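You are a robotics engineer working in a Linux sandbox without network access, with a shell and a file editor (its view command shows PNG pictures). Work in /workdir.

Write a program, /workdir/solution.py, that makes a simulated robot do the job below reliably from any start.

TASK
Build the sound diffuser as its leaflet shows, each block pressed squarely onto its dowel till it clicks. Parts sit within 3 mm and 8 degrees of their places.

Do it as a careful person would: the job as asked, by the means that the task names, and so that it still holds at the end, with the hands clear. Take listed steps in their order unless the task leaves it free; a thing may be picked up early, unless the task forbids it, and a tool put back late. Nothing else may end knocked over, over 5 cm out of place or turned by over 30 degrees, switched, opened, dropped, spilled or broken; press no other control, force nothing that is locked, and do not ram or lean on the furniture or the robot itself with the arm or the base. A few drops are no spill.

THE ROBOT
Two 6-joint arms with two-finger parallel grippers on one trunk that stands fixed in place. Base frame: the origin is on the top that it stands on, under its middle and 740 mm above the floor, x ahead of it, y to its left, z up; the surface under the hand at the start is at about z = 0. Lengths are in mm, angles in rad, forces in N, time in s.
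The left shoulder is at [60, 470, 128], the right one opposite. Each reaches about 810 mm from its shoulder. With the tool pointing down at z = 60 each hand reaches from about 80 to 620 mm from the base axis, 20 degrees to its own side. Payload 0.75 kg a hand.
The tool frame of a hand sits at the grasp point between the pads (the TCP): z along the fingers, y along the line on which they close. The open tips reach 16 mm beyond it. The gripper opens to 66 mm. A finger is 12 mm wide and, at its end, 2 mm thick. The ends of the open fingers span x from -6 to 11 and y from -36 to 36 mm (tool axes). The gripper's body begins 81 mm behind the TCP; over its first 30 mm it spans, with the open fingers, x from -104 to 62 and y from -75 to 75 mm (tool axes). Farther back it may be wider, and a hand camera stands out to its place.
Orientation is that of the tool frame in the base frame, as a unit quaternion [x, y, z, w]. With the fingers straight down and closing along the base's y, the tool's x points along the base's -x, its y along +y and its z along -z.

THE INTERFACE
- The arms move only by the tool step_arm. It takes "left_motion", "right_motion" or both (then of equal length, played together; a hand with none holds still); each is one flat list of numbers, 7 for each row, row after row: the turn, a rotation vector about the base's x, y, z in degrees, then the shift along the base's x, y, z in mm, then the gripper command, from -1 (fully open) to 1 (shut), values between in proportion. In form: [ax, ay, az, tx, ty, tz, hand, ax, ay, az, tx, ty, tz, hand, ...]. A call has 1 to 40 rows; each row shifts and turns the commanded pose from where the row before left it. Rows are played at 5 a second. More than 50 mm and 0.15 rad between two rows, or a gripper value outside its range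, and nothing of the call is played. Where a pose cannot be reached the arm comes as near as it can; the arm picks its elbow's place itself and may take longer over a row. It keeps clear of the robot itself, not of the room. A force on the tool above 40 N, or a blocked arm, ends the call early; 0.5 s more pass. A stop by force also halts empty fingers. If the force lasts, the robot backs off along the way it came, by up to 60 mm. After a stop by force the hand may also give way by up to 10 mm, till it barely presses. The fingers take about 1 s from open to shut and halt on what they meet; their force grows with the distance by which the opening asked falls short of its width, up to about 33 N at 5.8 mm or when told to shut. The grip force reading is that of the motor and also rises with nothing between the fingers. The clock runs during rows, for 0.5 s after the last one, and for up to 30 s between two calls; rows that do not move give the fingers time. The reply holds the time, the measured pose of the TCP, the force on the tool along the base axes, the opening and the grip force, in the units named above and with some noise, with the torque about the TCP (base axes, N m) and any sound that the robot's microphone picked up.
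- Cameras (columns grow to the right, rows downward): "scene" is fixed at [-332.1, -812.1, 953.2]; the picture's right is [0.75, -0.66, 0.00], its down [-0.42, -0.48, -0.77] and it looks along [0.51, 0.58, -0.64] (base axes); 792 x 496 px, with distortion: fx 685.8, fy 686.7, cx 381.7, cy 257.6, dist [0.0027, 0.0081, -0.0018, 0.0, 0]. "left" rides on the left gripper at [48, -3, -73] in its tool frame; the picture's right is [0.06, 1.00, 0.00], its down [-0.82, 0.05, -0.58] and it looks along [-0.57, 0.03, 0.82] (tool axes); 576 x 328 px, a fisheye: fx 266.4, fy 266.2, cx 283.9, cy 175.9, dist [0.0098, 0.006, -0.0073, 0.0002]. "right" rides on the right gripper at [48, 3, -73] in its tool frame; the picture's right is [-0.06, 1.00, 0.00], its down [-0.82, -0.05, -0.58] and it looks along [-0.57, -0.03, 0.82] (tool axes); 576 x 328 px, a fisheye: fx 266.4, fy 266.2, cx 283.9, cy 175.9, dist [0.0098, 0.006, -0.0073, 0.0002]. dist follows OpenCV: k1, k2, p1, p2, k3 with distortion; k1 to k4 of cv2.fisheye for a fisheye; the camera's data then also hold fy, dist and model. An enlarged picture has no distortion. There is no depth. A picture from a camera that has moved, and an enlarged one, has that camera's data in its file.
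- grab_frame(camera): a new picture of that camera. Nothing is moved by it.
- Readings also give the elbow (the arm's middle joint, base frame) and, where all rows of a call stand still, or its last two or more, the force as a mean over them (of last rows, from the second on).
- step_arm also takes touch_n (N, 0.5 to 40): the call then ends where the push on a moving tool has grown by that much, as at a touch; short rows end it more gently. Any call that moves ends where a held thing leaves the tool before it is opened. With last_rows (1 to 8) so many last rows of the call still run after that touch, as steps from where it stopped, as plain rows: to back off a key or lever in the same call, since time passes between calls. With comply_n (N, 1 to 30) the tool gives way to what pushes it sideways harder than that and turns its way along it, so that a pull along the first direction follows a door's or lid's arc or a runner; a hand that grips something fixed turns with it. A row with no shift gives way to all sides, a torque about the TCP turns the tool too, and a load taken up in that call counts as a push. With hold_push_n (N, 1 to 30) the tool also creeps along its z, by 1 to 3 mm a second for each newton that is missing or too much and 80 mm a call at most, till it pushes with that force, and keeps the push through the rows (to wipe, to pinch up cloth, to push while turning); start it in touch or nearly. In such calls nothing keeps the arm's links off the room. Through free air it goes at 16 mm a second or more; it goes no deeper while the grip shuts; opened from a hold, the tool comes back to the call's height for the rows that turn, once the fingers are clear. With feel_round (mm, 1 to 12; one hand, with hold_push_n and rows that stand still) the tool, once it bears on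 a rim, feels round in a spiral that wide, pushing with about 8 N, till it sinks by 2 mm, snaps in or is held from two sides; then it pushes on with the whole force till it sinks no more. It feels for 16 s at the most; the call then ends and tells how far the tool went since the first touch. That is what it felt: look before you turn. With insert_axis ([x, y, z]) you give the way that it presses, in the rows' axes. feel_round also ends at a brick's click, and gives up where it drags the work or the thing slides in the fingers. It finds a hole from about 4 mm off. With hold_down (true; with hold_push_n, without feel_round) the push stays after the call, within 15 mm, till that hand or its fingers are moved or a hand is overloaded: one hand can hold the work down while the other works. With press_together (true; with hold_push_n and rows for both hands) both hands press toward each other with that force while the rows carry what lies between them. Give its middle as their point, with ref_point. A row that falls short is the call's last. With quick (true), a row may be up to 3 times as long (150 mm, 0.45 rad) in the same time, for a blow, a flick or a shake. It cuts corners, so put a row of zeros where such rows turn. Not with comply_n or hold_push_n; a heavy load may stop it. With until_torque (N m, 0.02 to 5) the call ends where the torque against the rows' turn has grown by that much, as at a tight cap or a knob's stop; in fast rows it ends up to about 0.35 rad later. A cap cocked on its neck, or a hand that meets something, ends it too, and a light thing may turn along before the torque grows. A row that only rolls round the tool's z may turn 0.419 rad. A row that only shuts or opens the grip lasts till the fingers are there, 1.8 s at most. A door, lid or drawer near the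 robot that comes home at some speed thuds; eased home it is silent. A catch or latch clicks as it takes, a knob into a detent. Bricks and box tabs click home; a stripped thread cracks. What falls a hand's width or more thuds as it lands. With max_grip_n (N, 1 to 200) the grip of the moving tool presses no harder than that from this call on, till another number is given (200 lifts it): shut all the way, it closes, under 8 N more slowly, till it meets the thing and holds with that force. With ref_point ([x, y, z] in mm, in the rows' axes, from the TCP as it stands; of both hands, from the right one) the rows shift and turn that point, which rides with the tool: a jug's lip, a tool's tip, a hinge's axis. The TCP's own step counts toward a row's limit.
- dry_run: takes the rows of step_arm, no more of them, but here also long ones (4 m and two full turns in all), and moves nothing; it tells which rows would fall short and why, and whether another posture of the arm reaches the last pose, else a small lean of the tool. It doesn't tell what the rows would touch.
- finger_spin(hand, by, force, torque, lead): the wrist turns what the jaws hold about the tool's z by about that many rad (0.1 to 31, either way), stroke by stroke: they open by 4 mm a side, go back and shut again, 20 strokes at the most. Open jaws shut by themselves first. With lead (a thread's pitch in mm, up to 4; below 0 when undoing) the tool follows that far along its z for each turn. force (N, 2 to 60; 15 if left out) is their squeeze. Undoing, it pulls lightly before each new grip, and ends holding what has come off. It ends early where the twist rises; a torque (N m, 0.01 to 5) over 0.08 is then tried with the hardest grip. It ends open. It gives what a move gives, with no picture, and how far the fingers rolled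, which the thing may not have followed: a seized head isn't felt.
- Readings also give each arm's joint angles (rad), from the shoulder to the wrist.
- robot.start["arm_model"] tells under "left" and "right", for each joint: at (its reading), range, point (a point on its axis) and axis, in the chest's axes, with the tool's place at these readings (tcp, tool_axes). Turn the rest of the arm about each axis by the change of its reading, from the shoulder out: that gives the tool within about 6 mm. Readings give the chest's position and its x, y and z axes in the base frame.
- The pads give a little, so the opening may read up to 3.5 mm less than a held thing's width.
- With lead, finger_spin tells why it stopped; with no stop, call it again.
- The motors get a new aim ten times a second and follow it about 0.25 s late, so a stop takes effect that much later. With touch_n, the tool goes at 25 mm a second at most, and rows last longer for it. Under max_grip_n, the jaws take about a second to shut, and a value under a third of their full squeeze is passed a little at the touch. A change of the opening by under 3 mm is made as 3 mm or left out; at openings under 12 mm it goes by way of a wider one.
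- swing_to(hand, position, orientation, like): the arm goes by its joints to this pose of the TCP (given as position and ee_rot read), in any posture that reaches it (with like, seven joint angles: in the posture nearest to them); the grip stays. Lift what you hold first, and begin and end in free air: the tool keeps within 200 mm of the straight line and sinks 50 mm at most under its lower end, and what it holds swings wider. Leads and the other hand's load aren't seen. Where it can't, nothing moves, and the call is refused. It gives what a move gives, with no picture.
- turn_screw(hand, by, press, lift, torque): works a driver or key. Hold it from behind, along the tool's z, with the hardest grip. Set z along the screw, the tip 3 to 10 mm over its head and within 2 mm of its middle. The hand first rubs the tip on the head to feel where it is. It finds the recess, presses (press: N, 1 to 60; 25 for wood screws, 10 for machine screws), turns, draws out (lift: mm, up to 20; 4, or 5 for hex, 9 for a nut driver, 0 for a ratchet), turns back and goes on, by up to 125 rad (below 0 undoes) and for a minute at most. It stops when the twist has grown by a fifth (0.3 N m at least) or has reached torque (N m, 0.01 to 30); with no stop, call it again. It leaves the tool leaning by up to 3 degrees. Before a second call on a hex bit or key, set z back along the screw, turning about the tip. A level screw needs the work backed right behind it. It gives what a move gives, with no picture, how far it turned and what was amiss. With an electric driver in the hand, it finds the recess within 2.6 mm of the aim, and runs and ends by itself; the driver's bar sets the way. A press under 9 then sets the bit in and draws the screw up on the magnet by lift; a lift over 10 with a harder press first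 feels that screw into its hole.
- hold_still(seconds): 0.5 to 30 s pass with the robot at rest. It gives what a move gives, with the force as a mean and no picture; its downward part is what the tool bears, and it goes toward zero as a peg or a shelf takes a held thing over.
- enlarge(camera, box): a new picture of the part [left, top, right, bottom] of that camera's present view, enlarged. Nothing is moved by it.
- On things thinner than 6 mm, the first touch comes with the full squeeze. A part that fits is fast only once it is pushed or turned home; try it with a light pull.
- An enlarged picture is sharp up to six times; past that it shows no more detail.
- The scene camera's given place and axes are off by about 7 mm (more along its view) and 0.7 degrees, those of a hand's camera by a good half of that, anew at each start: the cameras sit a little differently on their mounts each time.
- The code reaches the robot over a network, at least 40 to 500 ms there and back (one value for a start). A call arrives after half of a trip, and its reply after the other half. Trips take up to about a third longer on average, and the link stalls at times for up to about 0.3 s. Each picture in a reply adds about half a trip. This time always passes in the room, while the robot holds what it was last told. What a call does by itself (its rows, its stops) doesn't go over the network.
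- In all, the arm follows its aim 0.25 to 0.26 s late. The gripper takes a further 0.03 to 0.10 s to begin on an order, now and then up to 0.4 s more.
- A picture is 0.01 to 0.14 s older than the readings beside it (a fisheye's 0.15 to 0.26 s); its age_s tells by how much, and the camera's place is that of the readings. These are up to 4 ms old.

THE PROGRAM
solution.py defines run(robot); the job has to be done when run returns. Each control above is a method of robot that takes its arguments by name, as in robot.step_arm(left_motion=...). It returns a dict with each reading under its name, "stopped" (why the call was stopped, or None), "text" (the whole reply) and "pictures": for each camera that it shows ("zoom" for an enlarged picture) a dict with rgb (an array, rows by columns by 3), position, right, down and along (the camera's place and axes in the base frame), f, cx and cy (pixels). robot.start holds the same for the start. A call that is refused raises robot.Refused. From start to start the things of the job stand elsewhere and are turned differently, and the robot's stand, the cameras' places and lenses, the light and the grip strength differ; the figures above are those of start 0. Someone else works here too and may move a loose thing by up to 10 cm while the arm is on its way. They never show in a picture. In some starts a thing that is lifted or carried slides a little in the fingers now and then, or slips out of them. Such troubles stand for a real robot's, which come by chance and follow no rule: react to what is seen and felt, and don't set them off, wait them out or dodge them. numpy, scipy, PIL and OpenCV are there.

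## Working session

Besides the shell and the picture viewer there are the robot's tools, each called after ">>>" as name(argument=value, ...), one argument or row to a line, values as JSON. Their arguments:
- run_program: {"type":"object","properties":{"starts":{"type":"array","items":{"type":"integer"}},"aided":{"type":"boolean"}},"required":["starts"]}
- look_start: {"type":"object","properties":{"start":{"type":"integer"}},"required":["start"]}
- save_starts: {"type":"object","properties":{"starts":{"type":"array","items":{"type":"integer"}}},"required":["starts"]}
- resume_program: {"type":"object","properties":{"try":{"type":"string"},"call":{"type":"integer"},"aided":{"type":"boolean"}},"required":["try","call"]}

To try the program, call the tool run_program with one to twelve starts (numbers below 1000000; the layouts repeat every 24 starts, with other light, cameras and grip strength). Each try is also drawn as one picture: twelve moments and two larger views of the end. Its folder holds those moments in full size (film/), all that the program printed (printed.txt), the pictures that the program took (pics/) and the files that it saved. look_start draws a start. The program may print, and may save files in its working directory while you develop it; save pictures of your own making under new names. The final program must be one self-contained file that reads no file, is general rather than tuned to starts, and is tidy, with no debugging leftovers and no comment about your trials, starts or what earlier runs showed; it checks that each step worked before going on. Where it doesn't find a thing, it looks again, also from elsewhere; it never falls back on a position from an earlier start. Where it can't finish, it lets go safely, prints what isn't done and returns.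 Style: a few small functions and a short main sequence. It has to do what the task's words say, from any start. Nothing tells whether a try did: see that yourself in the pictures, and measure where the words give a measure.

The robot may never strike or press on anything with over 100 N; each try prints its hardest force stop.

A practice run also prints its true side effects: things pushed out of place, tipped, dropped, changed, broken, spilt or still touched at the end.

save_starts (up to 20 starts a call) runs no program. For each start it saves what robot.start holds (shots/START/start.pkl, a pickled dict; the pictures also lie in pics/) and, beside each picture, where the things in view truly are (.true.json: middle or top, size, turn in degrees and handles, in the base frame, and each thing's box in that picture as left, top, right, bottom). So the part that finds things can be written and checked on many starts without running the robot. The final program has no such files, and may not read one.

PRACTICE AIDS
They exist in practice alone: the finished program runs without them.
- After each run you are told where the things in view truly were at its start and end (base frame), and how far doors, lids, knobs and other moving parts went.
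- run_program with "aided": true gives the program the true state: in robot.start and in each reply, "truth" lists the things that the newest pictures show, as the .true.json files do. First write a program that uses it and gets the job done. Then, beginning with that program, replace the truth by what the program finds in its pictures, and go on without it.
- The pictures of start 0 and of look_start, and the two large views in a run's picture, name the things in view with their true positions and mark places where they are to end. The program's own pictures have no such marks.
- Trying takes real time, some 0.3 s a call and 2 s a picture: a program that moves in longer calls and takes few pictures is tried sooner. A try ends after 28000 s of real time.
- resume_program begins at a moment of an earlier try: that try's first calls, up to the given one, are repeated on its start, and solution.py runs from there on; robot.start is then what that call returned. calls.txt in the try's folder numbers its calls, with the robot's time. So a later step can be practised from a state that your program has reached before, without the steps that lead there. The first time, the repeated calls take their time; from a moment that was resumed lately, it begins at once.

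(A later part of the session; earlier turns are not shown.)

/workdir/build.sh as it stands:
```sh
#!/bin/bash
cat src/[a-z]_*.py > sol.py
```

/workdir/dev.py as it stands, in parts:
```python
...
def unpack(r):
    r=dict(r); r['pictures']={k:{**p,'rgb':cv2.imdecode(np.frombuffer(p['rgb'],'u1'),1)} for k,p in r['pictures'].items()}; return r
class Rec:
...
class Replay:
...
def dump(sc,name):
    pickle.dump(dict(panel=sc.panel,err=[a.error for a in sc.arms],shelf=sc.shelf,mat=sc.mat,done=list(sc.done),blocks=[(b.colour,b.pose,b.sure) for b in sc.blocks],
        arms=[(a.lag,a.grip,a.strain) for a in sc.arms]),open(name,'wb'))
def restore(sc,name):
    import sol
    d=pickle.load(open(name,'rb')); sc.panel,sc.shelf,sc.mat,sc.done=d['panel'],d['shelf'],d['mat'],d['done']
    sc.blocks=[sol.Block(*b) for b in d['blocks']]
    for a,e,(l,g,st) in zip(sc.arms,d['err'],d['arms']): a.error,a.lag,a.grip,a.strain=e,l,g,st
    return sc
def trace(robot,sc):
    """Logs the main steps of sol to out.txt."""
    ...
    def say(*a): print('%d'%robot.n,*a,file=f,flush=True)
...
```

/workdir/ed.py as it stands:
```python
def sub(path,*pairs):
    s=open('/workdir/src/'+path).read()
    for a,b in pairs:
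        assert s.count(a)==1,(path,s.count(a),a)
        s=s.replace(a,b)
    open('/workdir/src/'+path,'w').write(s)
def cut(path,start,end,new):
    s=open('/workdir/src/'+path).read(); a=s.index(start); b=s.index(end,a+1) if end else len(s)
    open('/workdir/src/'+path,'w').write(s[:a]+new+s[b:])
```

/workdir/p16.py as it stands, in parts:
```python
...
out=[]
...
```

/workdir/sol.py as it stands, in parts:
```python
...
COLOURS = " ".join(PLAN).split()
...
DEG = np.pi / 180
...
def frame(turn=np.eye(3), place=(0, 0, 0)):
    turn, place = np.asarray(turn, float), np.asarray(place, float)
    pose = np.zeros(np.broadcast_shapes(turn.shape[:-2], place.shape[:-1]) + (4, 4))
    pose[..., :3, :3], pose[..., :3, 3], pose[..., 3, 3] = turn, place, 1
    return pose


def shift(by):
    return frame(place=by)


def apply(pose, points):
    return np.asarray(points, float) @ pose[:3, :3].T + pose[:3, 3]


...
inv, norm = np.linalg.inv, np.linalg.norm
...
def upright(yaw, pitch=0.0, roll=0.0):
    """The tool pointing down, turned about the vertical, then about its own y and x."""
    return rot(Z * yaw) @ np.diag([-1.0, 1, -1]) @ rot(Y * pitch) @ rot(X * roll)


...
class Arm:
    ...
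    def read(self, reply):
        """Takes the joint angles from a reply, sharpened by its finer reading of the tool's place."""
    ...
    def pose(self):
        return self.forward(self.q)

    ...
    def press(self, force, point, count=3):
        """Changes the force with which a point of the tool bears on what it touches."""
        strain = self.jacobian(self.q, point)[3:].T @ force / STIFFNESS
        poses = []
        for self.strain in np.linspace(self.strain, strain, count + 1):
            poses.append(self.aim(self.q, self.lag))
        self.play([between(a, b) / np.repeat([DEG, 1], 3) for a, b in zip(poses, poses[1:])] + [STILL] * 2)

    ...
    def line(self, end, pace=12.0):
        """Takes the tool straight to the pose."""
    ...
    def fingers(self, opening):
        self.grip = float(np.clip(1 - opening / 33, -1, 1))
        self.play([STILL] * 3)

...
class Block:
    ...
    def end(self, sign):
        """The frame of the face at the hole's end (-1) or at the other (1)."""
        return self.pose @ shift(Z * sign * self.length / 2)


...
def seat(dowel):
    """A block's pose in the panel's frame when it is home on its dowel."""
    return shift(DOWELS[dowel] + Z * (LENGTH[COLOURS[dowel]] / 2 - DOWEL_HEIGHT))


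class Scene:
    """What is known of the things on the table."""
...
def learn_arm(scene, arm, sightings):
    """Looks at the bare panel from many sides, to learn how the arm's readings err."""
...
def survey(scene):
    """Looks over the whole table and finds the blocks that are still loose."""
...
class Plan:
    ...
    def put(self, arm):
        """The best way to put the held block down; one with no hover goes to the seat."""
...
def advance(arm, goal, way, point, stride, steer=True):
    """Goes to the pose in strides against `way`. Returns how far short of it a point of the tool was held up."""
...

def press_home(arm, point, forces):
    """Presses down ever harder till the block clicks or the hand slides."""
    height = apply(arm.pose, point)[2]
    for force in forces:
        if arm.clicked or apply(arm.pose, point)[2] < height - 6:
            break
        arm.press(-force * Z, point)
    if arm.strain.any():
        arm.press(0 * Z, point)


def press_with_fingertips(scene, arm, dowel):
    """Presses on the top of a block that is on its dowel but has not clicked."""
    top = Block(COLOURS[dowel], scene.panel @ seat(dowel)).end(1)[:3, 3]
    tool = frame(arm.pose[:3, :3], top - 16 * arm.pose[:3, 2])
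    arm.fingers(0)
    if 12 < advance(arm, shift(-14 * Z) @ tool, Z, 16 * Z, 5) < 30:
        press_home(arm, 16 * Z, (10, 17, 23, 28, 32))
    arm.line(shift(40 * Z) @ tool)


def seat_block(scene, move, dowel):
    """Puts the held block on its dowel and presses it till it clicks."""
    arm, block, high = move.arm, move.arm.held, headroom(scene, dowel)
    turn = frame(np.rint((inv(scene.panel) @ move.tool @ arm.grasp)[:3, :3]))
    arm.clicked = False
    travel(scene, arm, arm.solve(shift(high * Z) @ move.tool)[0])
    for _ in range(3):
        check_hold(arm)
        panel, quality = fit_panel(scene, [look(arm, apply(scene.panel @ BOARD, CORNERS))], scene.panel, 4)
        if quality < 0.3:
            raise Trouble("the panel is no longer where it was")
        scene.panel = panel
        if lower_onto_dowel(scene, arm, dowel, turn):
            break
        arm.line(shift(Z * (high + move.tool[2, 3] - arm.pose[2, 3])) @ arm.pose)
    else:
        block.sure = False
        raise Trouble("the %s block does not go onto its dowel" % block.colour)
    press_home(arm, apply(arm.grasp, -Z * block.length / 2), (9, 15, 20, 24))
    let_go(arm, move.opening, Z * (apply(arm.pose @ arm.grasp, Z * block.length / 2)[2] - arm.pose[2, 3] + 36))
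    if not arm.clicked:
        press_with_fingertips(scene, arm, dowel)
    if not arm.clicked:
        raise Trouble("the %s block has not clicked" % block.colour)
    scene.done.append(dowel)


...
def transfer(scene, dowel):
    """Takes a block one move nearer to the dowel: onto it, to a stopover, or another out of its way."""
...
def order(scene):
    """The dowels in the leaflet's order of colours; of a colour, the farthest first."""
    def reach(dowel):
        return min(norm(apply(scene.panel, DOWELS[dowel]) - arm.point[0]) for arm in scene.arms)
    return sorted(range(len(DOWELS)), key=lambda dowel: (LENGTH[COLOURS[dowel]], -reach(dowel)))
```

>>> run_program(
  starts=[14,16],
  aided=true,
)

```text
start 14: the program ran to its end; ended at 1631 s after 1088 calls; force stops 0; side effects: none; picture: runs/015_start14/film.png
truly, at the start (base frame, mm): diffuser panel middle [377.0, 26.0, 25.0], turned -90.0 degrees; red diffuser block middle [479.0, 280.0, 31.0], turned 142.0 degrees; yellow diffuser block middle [378.0, -256.0, 34.0], turned 145.0 degrees; black diffuser block middle [486.0, 432.0, 31.0], turned 54.0 degrees; white diffuser block middle [259.0, 340.0, 24.0], turned 44.0 degrees; teal diffuser block middle [395.0, -158.0, 31.0], turned 101.0 degrees; white diffuser block middle [338.0, 389.0, 24.0], turned -176.0 degrees; black diffuser block middle [478.0, -179.0, 64.0], turned -88.0 degrees; teal diffuser block middle [396.0, 311.0, 44.0], turned -93.0 degrees; red diffuser block middle [467.0, -299.0, 31.0], turned -108.0 degrees; yellow diffuser block middle [295.0, -358.0, 34.0], turned 180.0 degrees; teal diffuser block middle [412.0, -388.0, 31.0], turned -54.0 degrees; white diffuser block middle [252.0, 212.0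, 24.0], turned 26.0 degrees; yellow diffuser block middle [318.0, -179.0, 34.0], turned -97.0 degrees; black diffuser block middle [495.0, 201.0, 31.0], turned -33.0 degrees; red diffuser block middle [397.0, 231.0, 54.0], turned -86.0 degrees
truly, at the end (base frame, mm): diffuser panel middle [375.0, 26.0, 25.0], turned -90.0 degrees; red diffuser block middle [429.0, 118.0, 72.0], turned 91.0 degrees; yellow diffuser block middle [429.0, 72.0, 52.0], turned -90.0 degrees; black diffuser block middle [383.0, 72.0, 82.0], turned 90.0 degrees; white diffuser block middle [383.0, 118.0, 42.0], turned -180.0 degrees; teal diffuser block middle [337.0, 118.0, 62.0], turned -89.0 degrees; white diffuser block middle [429.0, -20.0, 42.0], turned 89.0 degrees; black diffuser block middle [429.0, 26.0, 82.0], turned -179.0 degrees; teal diffuser block middle [429.0, -66.0, 62.0], turned 180.0 degrees; red diffuser block middle [337.0, -66.0, 72.0], turned -90.0 degrees; yellow diffuser block middle [383.0, -66.0, 52.0], turned 180.0 degrees; teal diffuser block middle [383.0, 26.0, 62.0], turned 0.0 degrees; white diffuser block middle [337.0, 72.0, 42.0], turned 90.0 degrees; yellow diffuser block middle [337.0, 26.0, 52.0], turned -180.0 degrees; black diffuser block middle [337.0, -20.0, 82.0], turned -90.0 degrees; red diffuser block middle [383.0, -20.0, 72.0], turned 0.0 degrees

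start 16: the program ran to its end; ended at 699 s after 344 calls; force stops 1, the hardest at 40 N; side effects: dif block12 is still touched; picture: runs/015_start16/film.png
truly, at the start (base frame, mm): diffuser panel middle [391.0, 21.0, 25.0], turned 89.0 degrees; red diffuser block middle [416.0, 293.0, 31.0], turned -180.0 degrees; yellow diffuser block middle [488.0, -339.0, 34.0], turned -2.0 degrees; black diffuser block middle [486.0, 285.0, 64.0], turned -2.0 degrees; white diffuser block middle [205.0, 309.0, 24.0], turned -18.0 degrees; teal diffuser block middle [399.0, -289.0, 31.0], turned 133.0 degrees; white diffuser block middle [360.0, 412.0, 24.0], turned 13.0 degrees; black diffuser block middle [444.0, -178.0, 31.0], turned -142.0 degrees; teal diffuser block middle [284.0, 380.0, 31.0], turned -19.0 degrees; red diffuser block middle [470.0, -274.0, 54.0], turned -96.0 degrees; yellow diffuser block middle [390.0, -391.0, 34.0], turned 13.0 degrees; teal diffuser block middle [309.0, -357.0, 31.0], turned 127.0 degrees; white diffuser block middle [210.0, 204.0, 24.0], turned -138.0 degrees; yellow diffuser block middle [315.0, -227.0, 34.0], turned -13.0 degrees; black diffuser block middle [453.0, 215.0, 64.0], turned -79.0 degrees; red diffuser block middle [380.0, 205.0, 31.0], turned 35.0 degrees
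truly, at the end (base frame, mm): diffuser panel middle [391.0, 21.0, 25.0], turned 89.0 degrees; red diffuser block middle [416.0, 293.0, 31.0], turned 152.0 degrees; yellow diffuser block middle [488.0, -339.0, 34.0], turned -2.0 degrees; black diffuser block middle [486.0, 284.0, 64.0], turned -2.0 degrees; white diffuser block middle [338.0, 67.0, 42.0], turned 89.0 degrees; teal diffuser block middle [399.0, -289.0, 31.0], turned 93.0 degrees; white diffuser block middle [428.0, -26.0, 42.0], turned -91.0 degrees; black diffuser block middle [444.0, -178.0, 31.0], turned -65.0 degrees; teal diffuser block middle [285.0, 380.0, 31.0], turned -12.0 degrees; red diffuser block middle [470.0, -275.0, 54.0], turned -96.0 degrees; yellow diffuser block middle [429.0, 20.0, 52.0], turned -4.0 degrees; teal diffuser block middle [309.0, -357.0, 31.0], turned 88.0 degrees; white diffuser block middle [381.0, -71.0, 42.0], turned -91.0 degrees; yellow diffuser block middle [431.0, 23.0, 102.0], turned -91.0 degrees; black diffuser block middle [453.0, 215.0, 64.0], turned -79.0 degrees; red diffuser block middle [380.0, 205.0, 31.0], turned 30.0 degrees
```

```bash
cd /workdir
cut -c1-150 runs/015_start16/out.txt
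```

```text
80 survey 15 of 15
80 --- dowel 11 white sim 196 real 315
82  hole 0.00
82 take left white S [358.9 408.7  23.8] tilt -15/0 open 66.0 cost 0.7 grasp [ 2.6  0.  14.7]
84  confirm [ 0.4  1.3 -0.5 -0.5]
94  held q0.69 [ 1.5 -1.6 -0.  -0.5] gap 43.1
94 seat [422.8 -27.3  53.8] tilt -16/0
96  held q0.81 [-0.6  0.3  0.   0.2] gap 43.1
97  panel q0.60 [ 0.1  0.2 -0.6]
106  lowered True in 9 [-0.1 -0.4  0.1  0.2 -1.2  0.9]
108  press 9 calls 2 clicked True dz -1.1
110 --- dowel 5 white sim 266 real 463
112  hole 0.00
112 take left white S [207.5 201.9  22.9] tilt 0/0 open 66.0 cost 1.8 grasp [ 0.  0. 15.]
115  confirm [-0.1  0.2 -0.5 -0.5]
125  held q0.74 [ 1.5 -1.1  0.1 -0.1] gap 43.1
125 set_down [150.7  79.7  15. ] tilt -1/0
127  held q0.78 [-2.2  0.5  0.1 -0.1] gap 43.1
138  stall 11.6 from call 132 off [ 0.1 -0.3 11.6]
140 --- dowel 5 white sim 322 real 564
140 take right white S [150.8  79.4  15. ] tilt 0/0 open 66.0 cost 0.5 grasp [ 0.  0. 10.]
143  confirm [-0.3 -0.6 -1.1 -0.8]
154  held q0.73 [-0.3 -1.4 -0.2  0.8] gap 43.1
154 seat [373.2 -75.6  48.9] tilt 0/0
156  held q0.80 [-0.6  0.8  0.3  0.3] gap 43.1
157  panel q0.64 [-0.   0.1  0.4]
172  lowered True in 15 [ 0.5  0.1 -0.1  0.7 -0.4  0.3]
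174  press 9 calls 2 clicked True dz -1.3
176 --- dowel 3 white sim 388 real 693
179  hole 0.00
179 take left white S [202.9 307.   22.5] tilt 0/0 open 66.0 cost 0.3 grasp [ 0.  0. 15.]
181  confirm [ 0.2  1.  -0.3 -0. ]
191  held q0.79 [-1.4 -1.   0.2  0.2] gap 43.1
191 seat [333.4  62.7  55.6] tilt 1/0
193  held q0.77 [-0.1  0.   0.2 -0.2] gap 43.1
194  panel q0.53 [-0.   0.3  0.4]
206  stall 4.7 from call 201 off [ 0.1 -1.5  4.7]
206  lowered True in 12 [-0.6 -0.4  0.1  0.  -1.4  4.7]
211  press 9 calls 5 clicked False dz -8.1
220  stall 16.8 from call 214 off [-0.4  1.4 16.8]
223  press 10 calls 3 clicked True dz -1.1
224 --- dowel 12 yellow sim 471 real 898
227  hole 0.00
227 take right yellow S [ 382.2 -396.5   32.8] tilt -14/0 open 66.0 cost 0.3 grasp [ 3.9  0.  19.5]
230  confirm [ 0.5  0.2  0.8 -0.5]
240  held q0.90 [-1.2 -0.3 -0.3 -0.7] gap 42.8
240 seat [424.1  14.5  69.6] tilt -14/0
242  held q0.84 [0.5 0.1 0.1 0. ] gap 42.8
243  panel q0.54 [-0.2  0.3 -0.7]
258  lowered True in 15 [ 0.4 -0.2 -0.  -0.4  0.6  0.8]
263  press 9 calls 5 clicked False dz 1.1
273  stall 17.9 from call 266 off [ 0.  -1.3 17.9]
277 TROUBLE the right arm stopped in row 5 (right hand): the force on the tool passed its limit at 40 N (the readings are from after the stop); the co
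313  panel q0.52 [ 0.1 -0.2 -0.1]
313  panel q0.52 [ 0.6  2.6 -0.1]
313  panel q0.20 [-1.3  3.1 -1.7]
313 survey 12 of 12
313 --- dowel 12 yellow sim 633 real 1235
316  hole 0.00
316 take right yellow S [ 308.2 -232.    33.2] tilt -15/0 open 66.0 cost 0.3 grasp [ 3.9  0.  19.5]
318  confirm [ 0.4 -0.4  0.5 -0.7]
328  held q0.96 [-0.9 -0.3 -0.7 -0.1] gap 42.8
328 seat [423.9  13.8  70.2] tilt -14/0
330  held q0.78 [ 1.2  0.3  0.4 -0.5] gap 42.8
331  panel q0.55 [-0.  -0.1 -0.3]
333  stall 20.4 from call 331 off [ 2.   0.4 20.4]
333  lowered False in 2 [ 0.4 -0.5 -0.2  1.9  1.4 54.4]
335  held q0.87 [ 3.   0.1  0.3 -0.5] gap 42.8
336  panel q0.54 [ 0.  -0.4 -0. ]
338  stall 17.2 from call 336 off [ 2.3  2.4 17.2]
338  lowered False in 2 [ 0.8 -0.7  0.3  2.1  3.2 51.2]
340  held q0.88 [ 3.3  0.4  0.  -0.6] gap 43.1
341  panel q0.50 [-0.1  0.  -0.1]
343  stall 16.4 from call 341 off [ 2.1  3.1 16.4]
343  lowered False in 2 [ 0.5 -0.8  0.   1.8  4.1 50.4]
344 TROUBLE the yellow block does not go onto its dowel
```

```bash
cd /workdir; grep -v -e ' held q' -e confirm -e ' hole' runs/015_start14/out.txt | cut -c1-130 | sed 's/  */ /g' | head -150; grep -e ' held q' runs/015_start14/out.txt | sed 's/  */ /g; s/held //; s/gap//' | tr '\n' ';' | cut -c1-2500
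```

```text
80 survey 15 of 15
80 --- dowel 3 white sim 157 real 258
82 take left white S [342.7 390. 24.1] tilt -15/0 open 66.0 cost 0.6 grasp [ 2.6 0. 14.7]
94 seat [436. -15.8 54.3] tilt -16/0
97 panel q0.67 [ 0.2 -0.3 -0.2]
109 stall 1.9 from call 102 off [ 0.1 -1. 1.9]
109 lowered True in 12 [-0.4 -0.7 -0.2 -0.1 -0.9 1.9]
114 press 9 calls 5 clicked True dz -2.4
116 --- dowel 11 white sim 222 real 407
118 take left white S [256.9 212.5 23.4] tilt 0/0 open 66.0 cost 0.3 grasp [ 0. 0. 15.]
131 seat [343. 74.2 55.3] tilt -1/0
134 panel q0.59 [-0.2 -0. 1.1]
141 lowered True in 7 [-0.1 -0.6 -0.1 0. -0.9 0.5]
144 press 9 calls 3 clicked True dz -1.2
146 --- dowel 5 white sim 263 real 502
148 take left white S [263.9 341.4 23.4] tilt 0/0 open 66.0 cost 0.5 grasp [ 0. 0. 10.]
161 seat [389.2 120.1 50.3] tilt 0/0
165 panel q0.56 [ 0.1 0.1 -0.6]
182 lowered True in 17 [-0.1 0.5 0. -0.3 -0.4 0.6]
185 press 9 calls 3 clicked True dz -1.3
187 --- dowel 1 yellow sim 323 real 629
190 take right yellow S [ 383.1 -254.9 32.4] tilt 0/0 open 64.0 cost 1.0 grasp [ 0. 0. 14.]
203 set_down [152. -27. 25.] tilt 0/0
216 stall 12.5 from call 210 off [-0.5 0.1 12.5]
218 --- dowel 1 yellow sim 375 real 718
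218 take left yellow S [151.5 -26.9 25. ] tilt 0/0 open 66.0 cost 0.0 grasp [ 0. 0. 14.]
232 seat [435.5 72.7 66.2] tilt 0/0
235 panel q0.50 [-0.2 0.2 -0.3]
248 lowered True in 13 [ 0.5 -0. -0.4 0. 0.7 1. ]
251 press 9 calls 3 clicked True dz -1.8
253 --- dowel 12 yellow sim 428 real 824
256 take right yellow S [ 322.6 -177.9 32.1] tilt 0/0 open 66.0 cost 0.2 grasp [ 0. 0. 14.]
268 seat [343.6 27.3 63.8] tilt -1/0
271 panel q0.43 [ 0.2 -0.8 0. ]
287 lowered True in 16 [-0.1 -0.3 0.1 -0.2 0.7 0.4]
291 press 9 calls 4 clicked True dz -1.2
293 --- dowel 9 yellow sim 489 real 944
295 take right yellow S [ 300.2 -358.6 31.4] tilt 0/0 open 66.0 cost 0.0 grasp [ 0. 0. 14.]
308 seat [389.7 -65.3 62.9] tilt 0/0
311 panel q0.58 [-0.2 -1. -1.3]
332 lowered True in 21 [ 0.4 0.2 -0.2 0.4 0.6 1. ]
335 press 9 calls 3 clicked True dz -2.0
337 --- dowel 4 teal sim 546 real 1062
340 take left teal S [402.1 312.4 44.4] tilt 0/0 open 58.0 cost 1.1 grasp [ 0. 0. 24.]
353 set_down [152. 61. 35.] tilt -1/0
366 stall 11.1 from call 360 off [ 0.1 0.7 11.1]
368 --- dowel 4 teal sim 596 real 1147
368 take right teal S [152.1 61.7 35. ] tilt 0/0 open 66.0 cost 0.0 grasp [ 0. 0. 24.]
382 seat [433.7 -65.5 83.2] tilt 0/0
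385 panel q0.47 [ 0.1 -0.1 0.3]
402 lowered True in 17 [-0.1 -0.1 -0.3 -0.1 -0. 0.3]
406 press 9 calls 4 clicked True dz -1.6
408 --- dowel 7 teal sim 659 real 1274
410 take right teal L [ 418.7 -386.4 27.8] tilt 0/0 open 66.0 cost 2.9 grasp [-19. 0. 5.]
423 set_down [ 306. -313. 31.] tilt 1/0
436 stall 12.0 from call 430 off [ 0.3 0.2 12. ]
438 --- dowel 7 teal sim 709 real 1368
438 take right teal L [ 306.3 -312.8 31. ] tilt 45/0 open 66.0 cost 1.6 grasp [13.4 0. 18.4]
450 set_down [152. 215. 35.] tilt -45/0
462 stall 14.3 from call 457 off [ 0.2 0.7 14.3]
464 --- dowel 7 teal sim 749 real 1439
464 take left teal S [152.2 215.7 35. ] tilt 0/0 open 66.0 cost 0.0 grasp [ 0. 0. 24.]
477 seat [386.3 26.3 84.6] tilt 0/-1
480 panel q0.56 [ 0.2 1.1 -0. ]
503 lowered True in 23 [-0.4 -0.7 -0.2 -0.1 0. 0.9]
506 press 9 calls 3 clicked True dz -1.6
508 --- dowel 10 teal sim 810 real 1556
511 take right teal L [ 400.1 -156.9 28.2] tilt 0/0 open 56.0 cost 2.9 grasp [19. 0. 5.]
524 set_down [ 306. -269. 31.] tilt 0/0
537 stall 11.9 from call 531 off [ 1. 0.6 11.9]
539 --- dowel 10 teal sim 856 real 1637
539 take right teal L [ 307. -268.4 31. ] tilt 45/0 open 66.0 cost 1.5 grasp [13.4 0. 18.4]
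551 set_down [152. -71. 35.] tilt -45/0
563 stall 14.0 from call 558 off [-0.9 0.5 14. ]
565 --- dowel 10 teal sim 892 real 1699
565 take left teal S [151.1 -70.5 35. ] tilt 0/0 open 66.0 cost 0.0 grasp [ 0. 0. 24.]
580 seat [342.3 119.1 83.2] tilt 0/0
583 panel q0.58 [-0.1 -0.6 0.5]
602 lowered True in 19 [-0.3 0.2 0.1 0. -0.1 0.5]
605 press 9 calls 3 clicked True dz -1.6
607 --- dowel 8 red sim 951 real 1802
609 take left red S [401.4 231.8 53.2] tilt -15/0 open 66.0 cost 1.0 grasp [ 2.3 0. 13.7]
622 seat [388.8 -17.5 83. ] tilt -15/0
625 panel q0.50 [-0. -0.5 0.5]
656 lowered True in 31 [-0.1 -0.3 0. -0.1 -0.7 0.9]
658 press 9 calls 2 clicked True dz -1.3
660 --- dowel 0 red sim 1019 real 1952
662 take left red L [483.8 282. 31.1] tilt 30/0 open 66.0 cost 2.0 grasp [25.1 0. 19.5]
675 set_down [174. 303. 45.] tilt -60/0
687 stall 14.0 from call 682 off [ 0.7 0.9 14. ]
689 --- dowel 0 red sim 1067 real 2026
689 take left red S [174.7 303.9 45. ] tilt 0/0 open 66.0 cost 0.0 grasp [ 0. 0. 34.]
701 seat [434. 119.7 105. ] tilt 0/0
704 panel q0.50 [ 0. -0.1 -0.4]
724 lowered True in 20 [ 0.1 -0.4 -0.2 -0.1 0.1 0.8]
726 press 9 calls 2 clicked True dz -1.1
728 --- dowel 14 red sim 1120 real 2125
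731 take right red L [ 473.7 -297.3 28. ] tilt 45/0 open 66.0 cost 2.0 grasp [20.5 0. 25.5]
743 set_down [ 306. -313. 54.] tilt -45/0
756 stall 12.5 from call 750 off [-1.2 -0.3 12.5]
758 --- dowel 14 red sim 1172 real 2469
758 take right red S [ 304.8 -313.3 54. ] tilt 0/0 open 66.0 cost 0.3 grasp [ 0. 0. 34.]
770 seat [342.9 -66.8 104.9] tilt 0/0
773 panel q0.51 [-0.3 -0.2 0.6]
796 lowered True in 23 [ 0. -0. -0. -0.1 0. 0.1]
798 press 9 calls 2 clicked True dz -1.3
800 --- dowel 2 black sim 1222 real 2519
802 take right black S [ 483.5 -174.8 61.9] tilt 0/0 open 66.0 cost 2.1 grasp [ 0. 0. 44.]
815 set_down [152. 61. 55.] tilt 0/0
827 stall 12.3 from call 823 off [-0. 0. 12.3]
829 --- dowel 2 black sim 1265 real 2564
829 take left black S [152. 61. 55.] tilt -30/0 open 66.0 cost 1.1 grasp [22.5 0. 44. ]
843 seat [434. 30.6 130.5] tilt -30/0
846 panel q0.53 [ 0.4 -0.1 -0.6]
894 lowered True in 48 [-0.7 -0.3 0.3 0.3 -3.4 1. ]
896 press 9 calls 2 clicked True dz -1.5
898 --- dowel 13 black sim 1351 real 2655
900 take left black L [500.8 201.4 29.9] tilt 15/0 open 66.0 cost 4.4 grasp [37.7 -0. 15.1]
913 set_down [306. 303. 31.] tilt 17/0
926 stall 13.1 from call 920 off [-0.5 -0.5 13.1]
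928 --- dowel 13 black sim 1399 real 2704
928 take left black L [305.5 302.5 31. ] tilt 45/0 open 66.0 cost 3.1 grasp [27.6 0. 32.6]
940 set_down [152. 61. 55.] tilt -44/1
953 stall 13.5 from call 947 off [-0.1 -1.1 13.5]
955 --- dowel 13 black sim 1442 real 2743
955 take right black S [151.9 59.9 55. ] tilt -15/0 open 66.0 cost 1.6 grasp [13.7 0. 56.2]
969 seat [341. -19.9 136.9] tilt -15/0
972 panel q0.52 [-0.2 0.7 0.2]
995 lowered True in 23 [-0.1 -0.1 0.4 -0.2 0.4 0.2]
999 press 9 calls 4 clicked True dz -2.2
1001 --- dowel 6 black sim 1507 real 2810
1004 take left black L [490.7 434.2 31.5] tilt 15/0 open 66.0 cost 2.1 grasp [37.7 0. 15.1]
1017 set_down [460. 391. 64.] tilt -75/-1
1030 stall 14.3 from call 1024 off [ 0.9 0.2 14.3]
1032 --- dowel 6 black sim 1561 real 2865
1032 take left black S [460.9 391.2 64. ] tilt -15/0 open 66.0 cost 0.3 grasp [10.1 0. 42.7]
1044 seat [385.8 73.1 122.7] tilt -15/-1
1047 panel q0.50 [-0. 0. -0.3]
1084 lowered True in 37 [-0.5 -0.2 0.1 1.4 0.3 0.9]
1086 press 9 calls 2 clicked True dz -1.3
1088 DONE
94 q0.74 [ 1.5 -0.8 0.1 0.2]  43.2;96 q0.82 [-0.5 -0.1 -0.1 -0.1]  43.2;131 q0.76 [ 1.6 -0.8 0.2 0.6]  43.2;133 q0.79 [-1.9 0.1 0.1 -0.1]  43.2;161 q0.66 [-0.2 -0.6 -0.1 0. ]  43.2;164 q0.70 [-0.1 0.5 0.6 0.1]  43.2;203 q0.84 [ 0.2 -0.8 0.2 0.3]  42.9;205 q0.84 [ 0.1 0.4 -0. -0.3]  42.9;232 q0.87 [ 0.4 -0.9 0.3 1.8]  42.9;234 q0.82 [ 0.1 0.2 -0.4 -0.1]  42.9;268 q0.90 [ 0.4 -0.5 -0.2 -0.2]  42.9;270 q0.83 [-0.1 -0.1 0.2 0. ]  42.9;308 q0.84 [-0.4 -0.3 0. -1. ]  42.9;310 q0.85 [-0. 0.6 0. 0.1]  42.9;353 q0.89 [ 0.6 -0.4 -0.2 0.2]  42.9;355 q0.87 [ 0. 0.2 -0. 0.7]  42.9;382 q0.82 [0.1 0.2 0.3 0.8]  42.9;384 q0.77 [ 0.2 -0.2 -0.3 0.3]  42.9;423 q0.82 [-0.7 -0.2 0.2 -1. ]  43.2;425 q0.83 [ 0.7 -0.1 -0.2 0.2]  43.2;450 q0.88 [ 0.2 -0.1 -0.1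 0.3]  42.9;452 q0.79 [-0.6 -0.3 0.2 0.2]  42.9;477 q0.89 [ 0. -0. 0.3 0.8]  42.9;479 q0.82 [ 0.1 -0.2 -0.3 -0.7]  42.9;524 q0.95 [-0.3 -0.2 -0.2 -0.6]  42.9;526 q0.99 [ 0. -0. -0. 0.6]  42.9;551 q0.89 [-0.4 -1.2 -0. 0.6]  42.9;553 q0.93 [-0.3 0.1 0. -0.3]  42.9;580 q0.92 [ 0.2 -0.2 -0.2 2.2]  42.9;582 q0.88 [-0.1 -0.1 0.1 0.3]  42.9;622 q0.80 [ 0.3 -0.6 -0.1 -1.1]  43.2;624 q0.84 [ 0.2 -0.1 0.6 0.3]  43.2;675 q0.99 [ 0.4 0.2 0.3 -0.2]  43.2;677 q0.95 [-0.9 0.2 0. 0.2]  43.2;701 q0.89 [-0. -0.4 0. 0.6]  43.2;703 q0.88 [ 0. 0.1 -0.4 -0.2]  43.2;743 q0.85 [-0. 0.8 -0. -0.3]  43.2;745 q0.95 [ 0.4 -0.5 0.1 0. ]  43.2;770 q0.83 [ 0.2 -0.6 0.4 1.3]  43.2;772 q0.79 [ 0. 0.4 -0.3 0.7]  43.2;815 q0.77 [ 0.1 -0.5 0. 0.4]  43.2;817 q0.84 [0. 0.1 0.2 0.2]  43.2;843 q0.87 [-0. 0.5 -0.1 1. ]  43.2;845 q0.85 [ 0.1 0.1 -0.2 0.3]  43.2;913 q0.97 [-1.8 0.2 -0.2 1. ]  43.2;915 q0.99 [-0.3 -0. 0.3 0.2]  43.2;940 q0.91 [-0.9 0. -0.2 0.1]  43.2;942 q0.90 [ 0.1 0.3 -0.4 -0.2]  43.2;969 q0.81 [-0.1 0.3 0.2 0.6]  43.2;971 q0.78 [0. 0.2 0. 0.3]  43.2;1017 q0.94 [0.5 0. 0.4 0. ]  43.2;1019 q0.86 [-0.9 0.3 0.1 0.2]  43.2;1044 q0.87 [ 0.2 -0. 0.4 -0.9]  43.2;1046 q0.80 [ 0.1 0.1 -0.2 0.1]  43.2;
```

View /workdir/runs/015_start14/film.png

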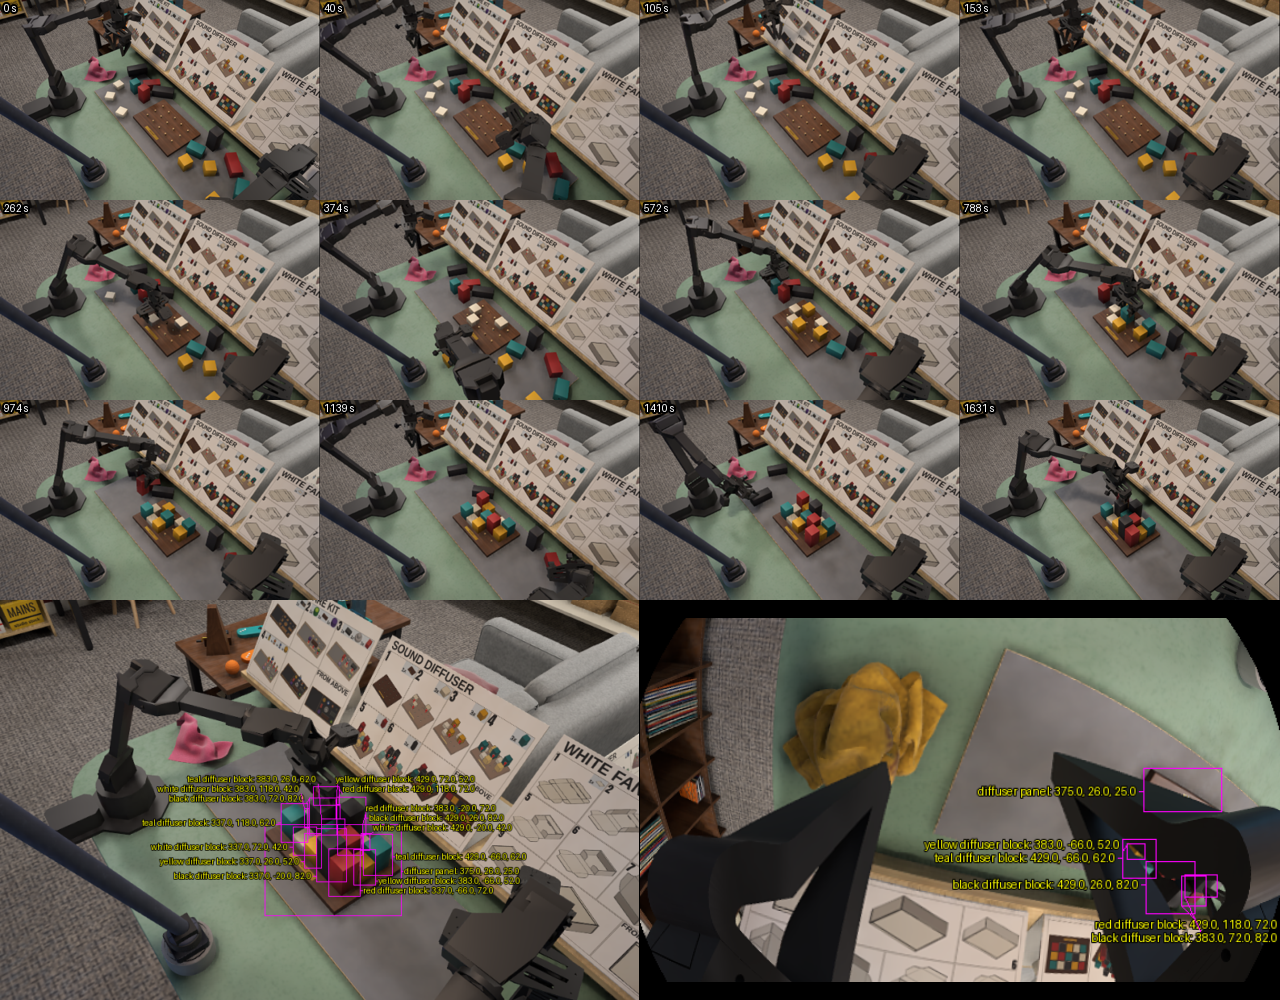

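```bash
cd /workdir; cat > st.py <<'E'
"""st.py run first last: per-call tool pose in the panel frame"""
import sys,glob; sys.path.insert(0,'/workdir')
from sol import *; import dev,pickle
np.set_printoptions(suppress=True,linewidth=250,precision=1)
run,a,b=sys.argv[1],int(sys.argv[2]),int(sys.argv[3]); R=dev.Replay(run); sc=Scene(R)
ns=sorted(int(f.split('/s')[-1][:-4]) for f in glob.glob(f'runs/{run}/s[0-9]*.pkl')); dev.restore(sc,f'runs/{run}/s{max([n for n in ns if n<=a] or ns[:1])}.pkl')
for i in range(a,min(b+1,len(R.L))):
    n,k,r=R.L[i]
    if n!='step_arm':
        T=[t for t in r.get('truth',[]) if t['centre'][2]>0 and ('panel' in t['name'] or norm(np.array(t['centre'][:2])-sc.panel[:2,3])<130)] if len(sys.argv)>4 else ''
        print(i,n,[(t['name'][:3],t['centre'],t['yaw'],t['tilt']) for t in T]); continue
    arm=sc.arms['left_motion' in k]; arm.read(r); m=np.reshape(k[arm.side+'_motion'],(-1,7)); T=arm.pose
    print(i,arm.side[0],len(m),'cmd',m[:,3:6].sum(0),'tcp',T[:3,3],'tilt',np.arcsin(T[2,:2])/DEG,'gap',arm.opening,'F',np.round(r[arm.side+'_ft_force']).astype(int),r.get('heard',''),(r['stopped'] or '')[:90])
E
python3 st.py 015_start16 250 277; python3 st.py 015_start16 202 211
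```

```text
250 r 2 cmd [-1.1 -1.4  9.8] tcp [423.8  15.1  97.5] tilt [-14.2   0.2] gap 42.8 F [ 8 10  0]  
251 r 2 cmd [ 1.3 -0.4 -2.9] tcp [424.   15.2  90.6] tilt [-14.3   0. ] gap 42.8 F [15 18  0]  
252 r 2 cmd [ 0.5 -1.2 -3.5] tcp [425.   13.4  87.1] tilt [-13.8  -0.4] gap 42.8 F [15 18  1]  
253 r 2 cmd [-1.1  0.8 -0.2] tcp [424.1  14.   87.6] tilt [-14.   -0.1] gap 42.8 F [10 12  0]  
254 r 2 cmd [ 0.7 -0.3 -3.1] tcp [424.4  14.3  83.5] tilt [-14.2  -0.3] gap 42.8 F [15 18  0]  
255 r 2 cmd [-0.  -0.2 -3. ] tcp [424.3  14.3  80.9] tilt [-14.3  -0.4] gap 42.8 F [15 18  0]  
256 r 2 cmd [ 4.7 -3.9 -2.8] tcp [424.2  14.2  78.4] tilt [-14.7  -0.2] gap 42.8 F [14 19  0]  
257 r 2 cmd [ 0.2  0.1 -4. ] tcp [424.2  14.1  74.9] tilt [-14.7  -0.2] gap 42.8 F [14 17  0]  
258 r 2 cmd [ 0.2  0.1 -5.3] tcp [424.1  14.1  70.4] tilt [-14.7  -0.2] gap 42.8 F [13 18  0]  
259 r 5 cmd [  0.   -6.8 -18.8] tcp [423.9  14.1  70.1] tilt [-14.7  -0.7] gap 42.8 F [11 17  6]  
260 r 5 cmd [ -0.6  -4.7 -12.3] tcp [423.5  14.1  70.2] tilt [-14.4  -1.3] gap 42.8 F [ 8 13  8]  
261 r 5 cmd [ -1.   -3.7 -10. ] tcp [423.4  13.5  69.6] tilt [-13.9  -1.5] gap 42.8 F [-4  0  9]  
262 r 5 cmd [-1.  -2.7 -7.7] tcp [423.3  13.3  69.3] tilt [-13.9  -1.6] gap 42.8 F [-2  3 12]  
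263 r 5 cmd [ 2.4 18.1 48.6] tcp [424.3  12.5  71.6] tilt [-14.8  -0.1] gap 42.8 F [11 14  2]  
264 r 3 cmd [0. 0. 0.] tcp [424.6  11.7  71.9] tilt [-14.7  -0.2] gap 56.0 F [ 0 -1 -3]  
265 r 5 cmd [-0.9 -1.4 31.6] tcp [424.7  12.2 114.8] tilt [-14.9  -0.3] gap 56.0 F [-12 -16  -4]  
266 r 3 cmd [0. 0. 0.] tcp [425.2  11.7 115.5] tilt [-14.5  -0.1] gap 0.0 F [-12 -14  -3]  
267 r 2 cmd [-0.9 -0.6  5.8] tcp [425.3  11.5 107.3] tilt [-15.   -0.5] gap 0.0 F [14 18  2]  
268 r 2 cmd [-0.5 -0.5 -5.1] tcp [423.4  11.6 103.9] tilt [-15.2  -0.2] gap 0.0 F [ 4  6 -2]  
269 r 2 cmd [ 1.7 -1.  -5.1] tcp [424.7  11.   98.6] tilt [-15.1  -0.3] gap 0.0 F [11 13  1]  
270 r 2 cmd [ 0.1 -0.  -5. ] tcp [425.3  10.9  95.4] tilt [-15.2  -0.3] gap 0.0 F [13 17  2]  
271 r 2 cmd [-0.8  0.2 -5. ] tcp [425.4  10.6  95.5] tilt [-15.3  -0.4] gap 0.0 F [2 3 0]  
272 r 2 cmd [ -0.6   0.  -17.9] tcp [426.   11.1  95. ] tilt [-15.6  -0.5] gap 0.0 F [ 5  7 11]  
273 r 2 cmd [0.  0.  7.7] tcp [424.7   9.5  95.4] tilt [-15.   -0.1] gap 0.0 F [-12 -13   1]  
274 r 5 cmd [  0.7  -7.8 -20.8] tcp [426.    9.1  94.3] tilt [-14.4  -0.7] gap 0.0 F [ 6  8 16]  
275 r 5 cmd [ -0.4  -5.2 -14.1] tcp [425.3   9.4  93.9] tilt [-13.8  -1.2] gap 0.0 F [-7 -6 16]  
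276 r 5 cmd [ -0.9  -4.3 -11.7] tcp [424.9   9.4  93.7] tilt [-13.5  -1.5] gap 0.0 F [-1  2 25]  
277 r 5 cmd [-0.9 -3.8 -9.6] tcp [425.1  10.3  95.2] tilt [-13.9  -1.8] gap 0.0 F [3 4 2]  stopped in row 5 (right hand): the force on the tool passed its limit at 40 N (the reading
202 l 2 cmd [-0.  -0.1 -4. ] tcp [333.7  62.1  63.9] tilt [ 1.7 -0.5] gap 43.1 F [ 2 -2 11]  
203 l 2 cmd [-0.  -0.1 -4. ] tcp [333.7  62.   60.2] tilt [ 1.8 -0.5] gap 43.1 F [ 2 -2 12]  
204 l 2 cmd [-0.  -0.1 -4.8] tcp [333.7  62.   60.2] tilt [ 1.9 -0.6] gap 43.1 F [-1  3 16]  
205 l 2 cmd [-0.  -0.1 -4.7] tcp [333.8  62.   60.2] tilt [ 1.9 -0.7] gap 43.1 F [-2  3 22]  
206 l 2 cmd [0.  0.  9.2] tcp [333.8  61.9  60.2] tilt [ 1.9 -0.7] gap 43.1 F [-5  8  7]  
207 l 5 cmd [ -2.3   4.2 -11.6] tcp [333.7  61.9  60.2] tilt [ 2.  -0.7] gap 43.1 F [-1  2 19]  
208 l 5 cmd [-1.6  2.9 -7.6] tcp [333.7  61.9  60.1] tilt [ 2.  -0.7] gap 43.1 F [-5  9 22]  
209 l 5 cmd [-1.4  2.5 -6.3] tcp [333.7  61.5  58.2] tilt [ 1.9 -0.8] gap 43.1 F [ 0 -1 26]  
210 l 5 cmd [-1.3  2.  -5. ] tcp [333.4  61.9  52.6] tilt [ 1.4 -0.6] gap 42.8 F [ 0  4 22]  
211 l 5 cmd [  6.7 -12.   30.3] tcp [333.9  62.   52.1] tilt [ 1.4 -0.6] gap 42.8 F [ 1 -1  4]  
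```

```bash
cd /workdir; python3 - <<'E'
import dev,numpy as np
for run in ('015_start16','015_start14'):
    L=dev.read(run); out=[]
    for i,(n,k,r) in enumerate(L):
        if r.get('heard'):
            s='left' if 'left_motion' in k else 'right'; p=L[i-1][2]
            out.append('%d %s %s F%s<-%s'%(i,s[0],r['heard'],r.get(s+'_mean force',r[s+'_ft_force'])[2],p.get(s+'_mean force',p.get(s+'_ft_force'))[2]))
    print(run,' | '.join(out))
L=dev.read('015_start16')
for i in list(range(243,282,1)):
    n,k,r=L[i]
    T=[(t['centre'],t['yaw'],t['tilt'],t['foot_top_z']) for t in r.get('truth',[]) if ('yellow' in t['name'] and abs(t['centre'][1])<80)]
    if i in(243,257,258,262,263,265,272,276,277,279,281): print(i,n,T,list(r['pictures']),'ft',r.get('right_mean force'),r.get('right_grasp_force'))
print(L[277][2]['text'][:400])
E
ls runs/015_start16/film runs/015_start16/pics | head -30 | tr '\n' ' '
```

```text
015_start16 107 l snap F13.09<-11.2 | 173 r snap F12.81<-5.0 | 222 l snap F18.81<-14.26 | 344 r snap F19.2<-6.4
015_start14 113 l snap F19.22<-17.03 | 143 l snap F17.78<-11.9 | 184 l snap F19.32<-15.79 | 250 l snap F23.03<-17.95 | 290 r snap F13.99<-11.01 | 334 r snap F17.0<-10.79 | 405 r snap F24.81<-19.3 | 505 l snap F8.79<-6.35 | 604 l snap F16.91<-11.17 | 657 l snap F9.91<-6.1 | 725 l snap F14.72<-5.3 | 797 r snap F12.15<-6.0 | 895 l snap F14.79<-6.1 | 998 r snap F20.66<-19.0 | 1085 l snap F12.8<-10.2
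243 enlarge [([431.0, 19.0, 98.0], -1.0, 1, [73.0, 123.0])] ['zoom'] ft None None
257 step_arm [([429.0, 20.0, 58.0], -1.0, 0, [33.0, 83.0])] [] ft None 29.0
258 step_arm [([429.0, 20.0, 54.0], -1.0, 1, [28.0, 79.0])] [] ft None 28.8
262 step_arm [([428.0, 19.0, 53.0], 0.0, 2, [27.0, 80.0])] [] ft [9.93, 16.54, 16.17] 28.8
263 step_arm [([429.0, 19.0, 55.0], -1.0, 3, [29.0, 81.0])] [] ft [2.96, 4.5, -1.32] 29.0
265 step_arm [([429.0, 20.0, 53.0], 0.0, 0, [28.0, 78.0])] [] ft None 0.1
272 step_arm [([429.0, 20.0, 53.0], 2.0, 0, [28.0, 78.0])] [] ft None 22.6
276 step_arm [([429.0, 19.0, 53.0], 1.0, 3, [27.0, 79.0])] [] ft [-2.19, 1.02, 23.02] 22.6
277 step_arm [([429.0, 20.0, 54.0], 1.0, 1, [28.0, 79.0])] [] ft [7.85, 14.03, 32.0] 0.5
279 step_arm [([429.0, 20.0, 53.0], 1.0, 0, [28.0, 78.0])] [] ft [-7.7, -9.51, -2.08] 0.0
281 step_arm [([429.0, 20.0, 53.0], 1.0, 0, [28.0, 78.0])] [] ft None 0.0
time: 569.1
left_position: [269.3, 448.6, 301.6]
left_ee_rot: [0.208, 0.977, 0.042, -0.005]
left_ft_force: [0.1, 0.2, -0.3]
left_mean force: [0.08, -0.63, 0.1]
left_ft_torque: [0.03, 0.01, 0.03]
left_finger_gap: 0.0
left_grasp_force: 20.2
left_joint angles: [0.182, -0.456, 0.0, 1.766, -0.087, 1.838, -0.262]
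left_elbow: [-17.1, 484.0, 424.1]
right_position: [427.5, 21.9, 99.0]
right_ee_rot: [-0.689
runs/015_start16/film: 00_0s.png 01_26s.png 02_59s.png 03_90s.png 04_128s.png 05_168s.png 06_244s.png 07_301s.png 08_378s.png 09_468s.png 10_581s.png 11_699s.png  runs/015_start16/pics: 000_left.json 000_left.png 000_right.json 000_right.png 000_scene.json 000_scene.png 003_zoom.json 003_zoom.png 006_zoom.json 006_zoom.png 009_zoom.json 009_zoom.png 011_zoom.json 011_zoom.png 014_zoom.json 
```

```bash
cd /workdir
grep confirm runs/015_start14/out.txt | sed 's/  */ /g; s/.*confirm //' | tr '\n' ' '; echo
python3 - <<'E'
from ed import *
cut('i_work.py','def press_home','def seat_block','''def press_home(arm, point, forces):
    """Presses down ever harder till the block clicks. It may sit askew, so the hand rocks it through upright."""
    height, across = apply(arm.pose, point)[2], np.cross(arm.pose[:3, 1], Z)
    for force, side in itertools.product(forces, (0, 0.2, -0.2)):
        if arm.clicked or apply(arm.pose, point)[2] < height - 6:
            break
        arm.press(force * (side * across - Z), point, 6 if side < 0 else 3)
    if arm.strain.any():
        arm.press(0 * Z, point)


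def press_with_fingertips(scene, arm, dowel):
    """Presses on the top of a block that is on its dowel but has not clicked."""
    top = Block(COLOURS[dowel], scene.panel @ seat(dowel)).end(1)[:3, 3]
    tool = frame(arm.pose[:3, :3], top - 16 * arm.pose[:3, 2])
    arm.fingers(22)
    if 12 < advance(arm, shift(-14 * Z) @ tool, Z, 16 * Z, 5) < 30:
        press_home(arm, 16 * Z, (14, 21, 27))
    arm.line(shift(40 * Z) @ tool)


''')
sub('i_work.py',("(9, 15, 20, 24))","(14, 20, 25))"))
E
./build.sh
cat >> dev.py <<'E'
def begin(robot):
    """A recorded robot and a scene; resumed from resume.txt if robot.start is not a true start."""
    import sol
    if robot.start['time']<.5:
        R=Rec(robot); return R,sol.Scene(R)
    run,n=open('/workdir/resume.txt').read().split(); n=int(n); L=read(run); now=robot.start
    R=Rec.__new__(Rec); R.robot=robot; R.Refused=robot.Refused; R.f=open('log.pkl','wb'); R.n=n; R.start=unpack(L[0][2])
    for i,(a,k,r) in enumerate(L[:n+1]): R.put((a,k,r if i==0 else {**r,'pictures':{}}))
    sc=restore(sol.Scene(R),f'/workdir/runs/{run}/s{n}.pkl'); last=[r for a,k,r in L[:n+1] if 'left_position' in r][-1]
    for a in sc.arms: a.read(last); a.clicked=False
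    return R,sc
E
cat > solution.py <<'E'
import sys; sys.path.insert(0,'/workdir')
import sol,dev,traceback,cv2; from sol import Trouble
cv2.setNumThreads(1)
def run(robot):
    robot,sc=dev.begin(robot); say=dev.trace(robot,sc); S=[]
    try:
        if sc.panel is None:
            for arm in sc.arms: sol.learn_arm(sc,arm,S)
            del S; sol.survey(sc)
        bad=0
        for d in sol.order(sc)[:6]:
            sc.setbacks=0
            while d not in sc.done:
                try: sol.transfer(sc,d)
                except Trouble as t:
                    say('TROUBLE',t); return
        say('DONE')
    except Exception: say(traceback.format_exc())
E
echo 015_start16 224 > resume.txt
```

```text
[ 0.3 0.3 0.1 -0.5] [-0.1 -0.3 0.3 -0.5] [ 0. 0.5 -0.3 -0.5] [-0.1 0.2 -0.4 -0.8] [ 0.1 -0. 0.2 -0.8] [-0.8 -0.3 -0.5 -0.6] [ 0.9 0.3 1.9 -0.6] [ 0.1 -1.3 -0.4 -0.7] [-0.4 -0.2 -0.1 -0.7] [-0.2 -0.6 -0.8 0.1] [ 0.1 1.3 1.1 -1.1] [-0.6 0.6 -1.1 -0.9] [ 0.2 -0.4 -0.4 0.3] [ 0.2 1. -0.6 -0.6] [-1.3 2.3 -0.4 -0.5] [-0.2 -1. 0.5 -0.8] [ 0.2 -0.3 -0.6 -0.5] [-0.9 -0.8 -2.5 -0.6] [-0. -0.3 -0.5 0.2] [ 0.4 -0.9 -0.1 -0.6] [-0.5 -0.6 -2. -0.3] [-1.4 -1.9 -2.3 -0.2] [-0. -0.5 0.6 0.5] [-0. 0.6 0.4 -0.7] [-0.1 1.2 1.3 -0.7] [-0.3 0.6 -0.7 -0.3] [ 0.4 1.5 0.8 -0.8] 
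```

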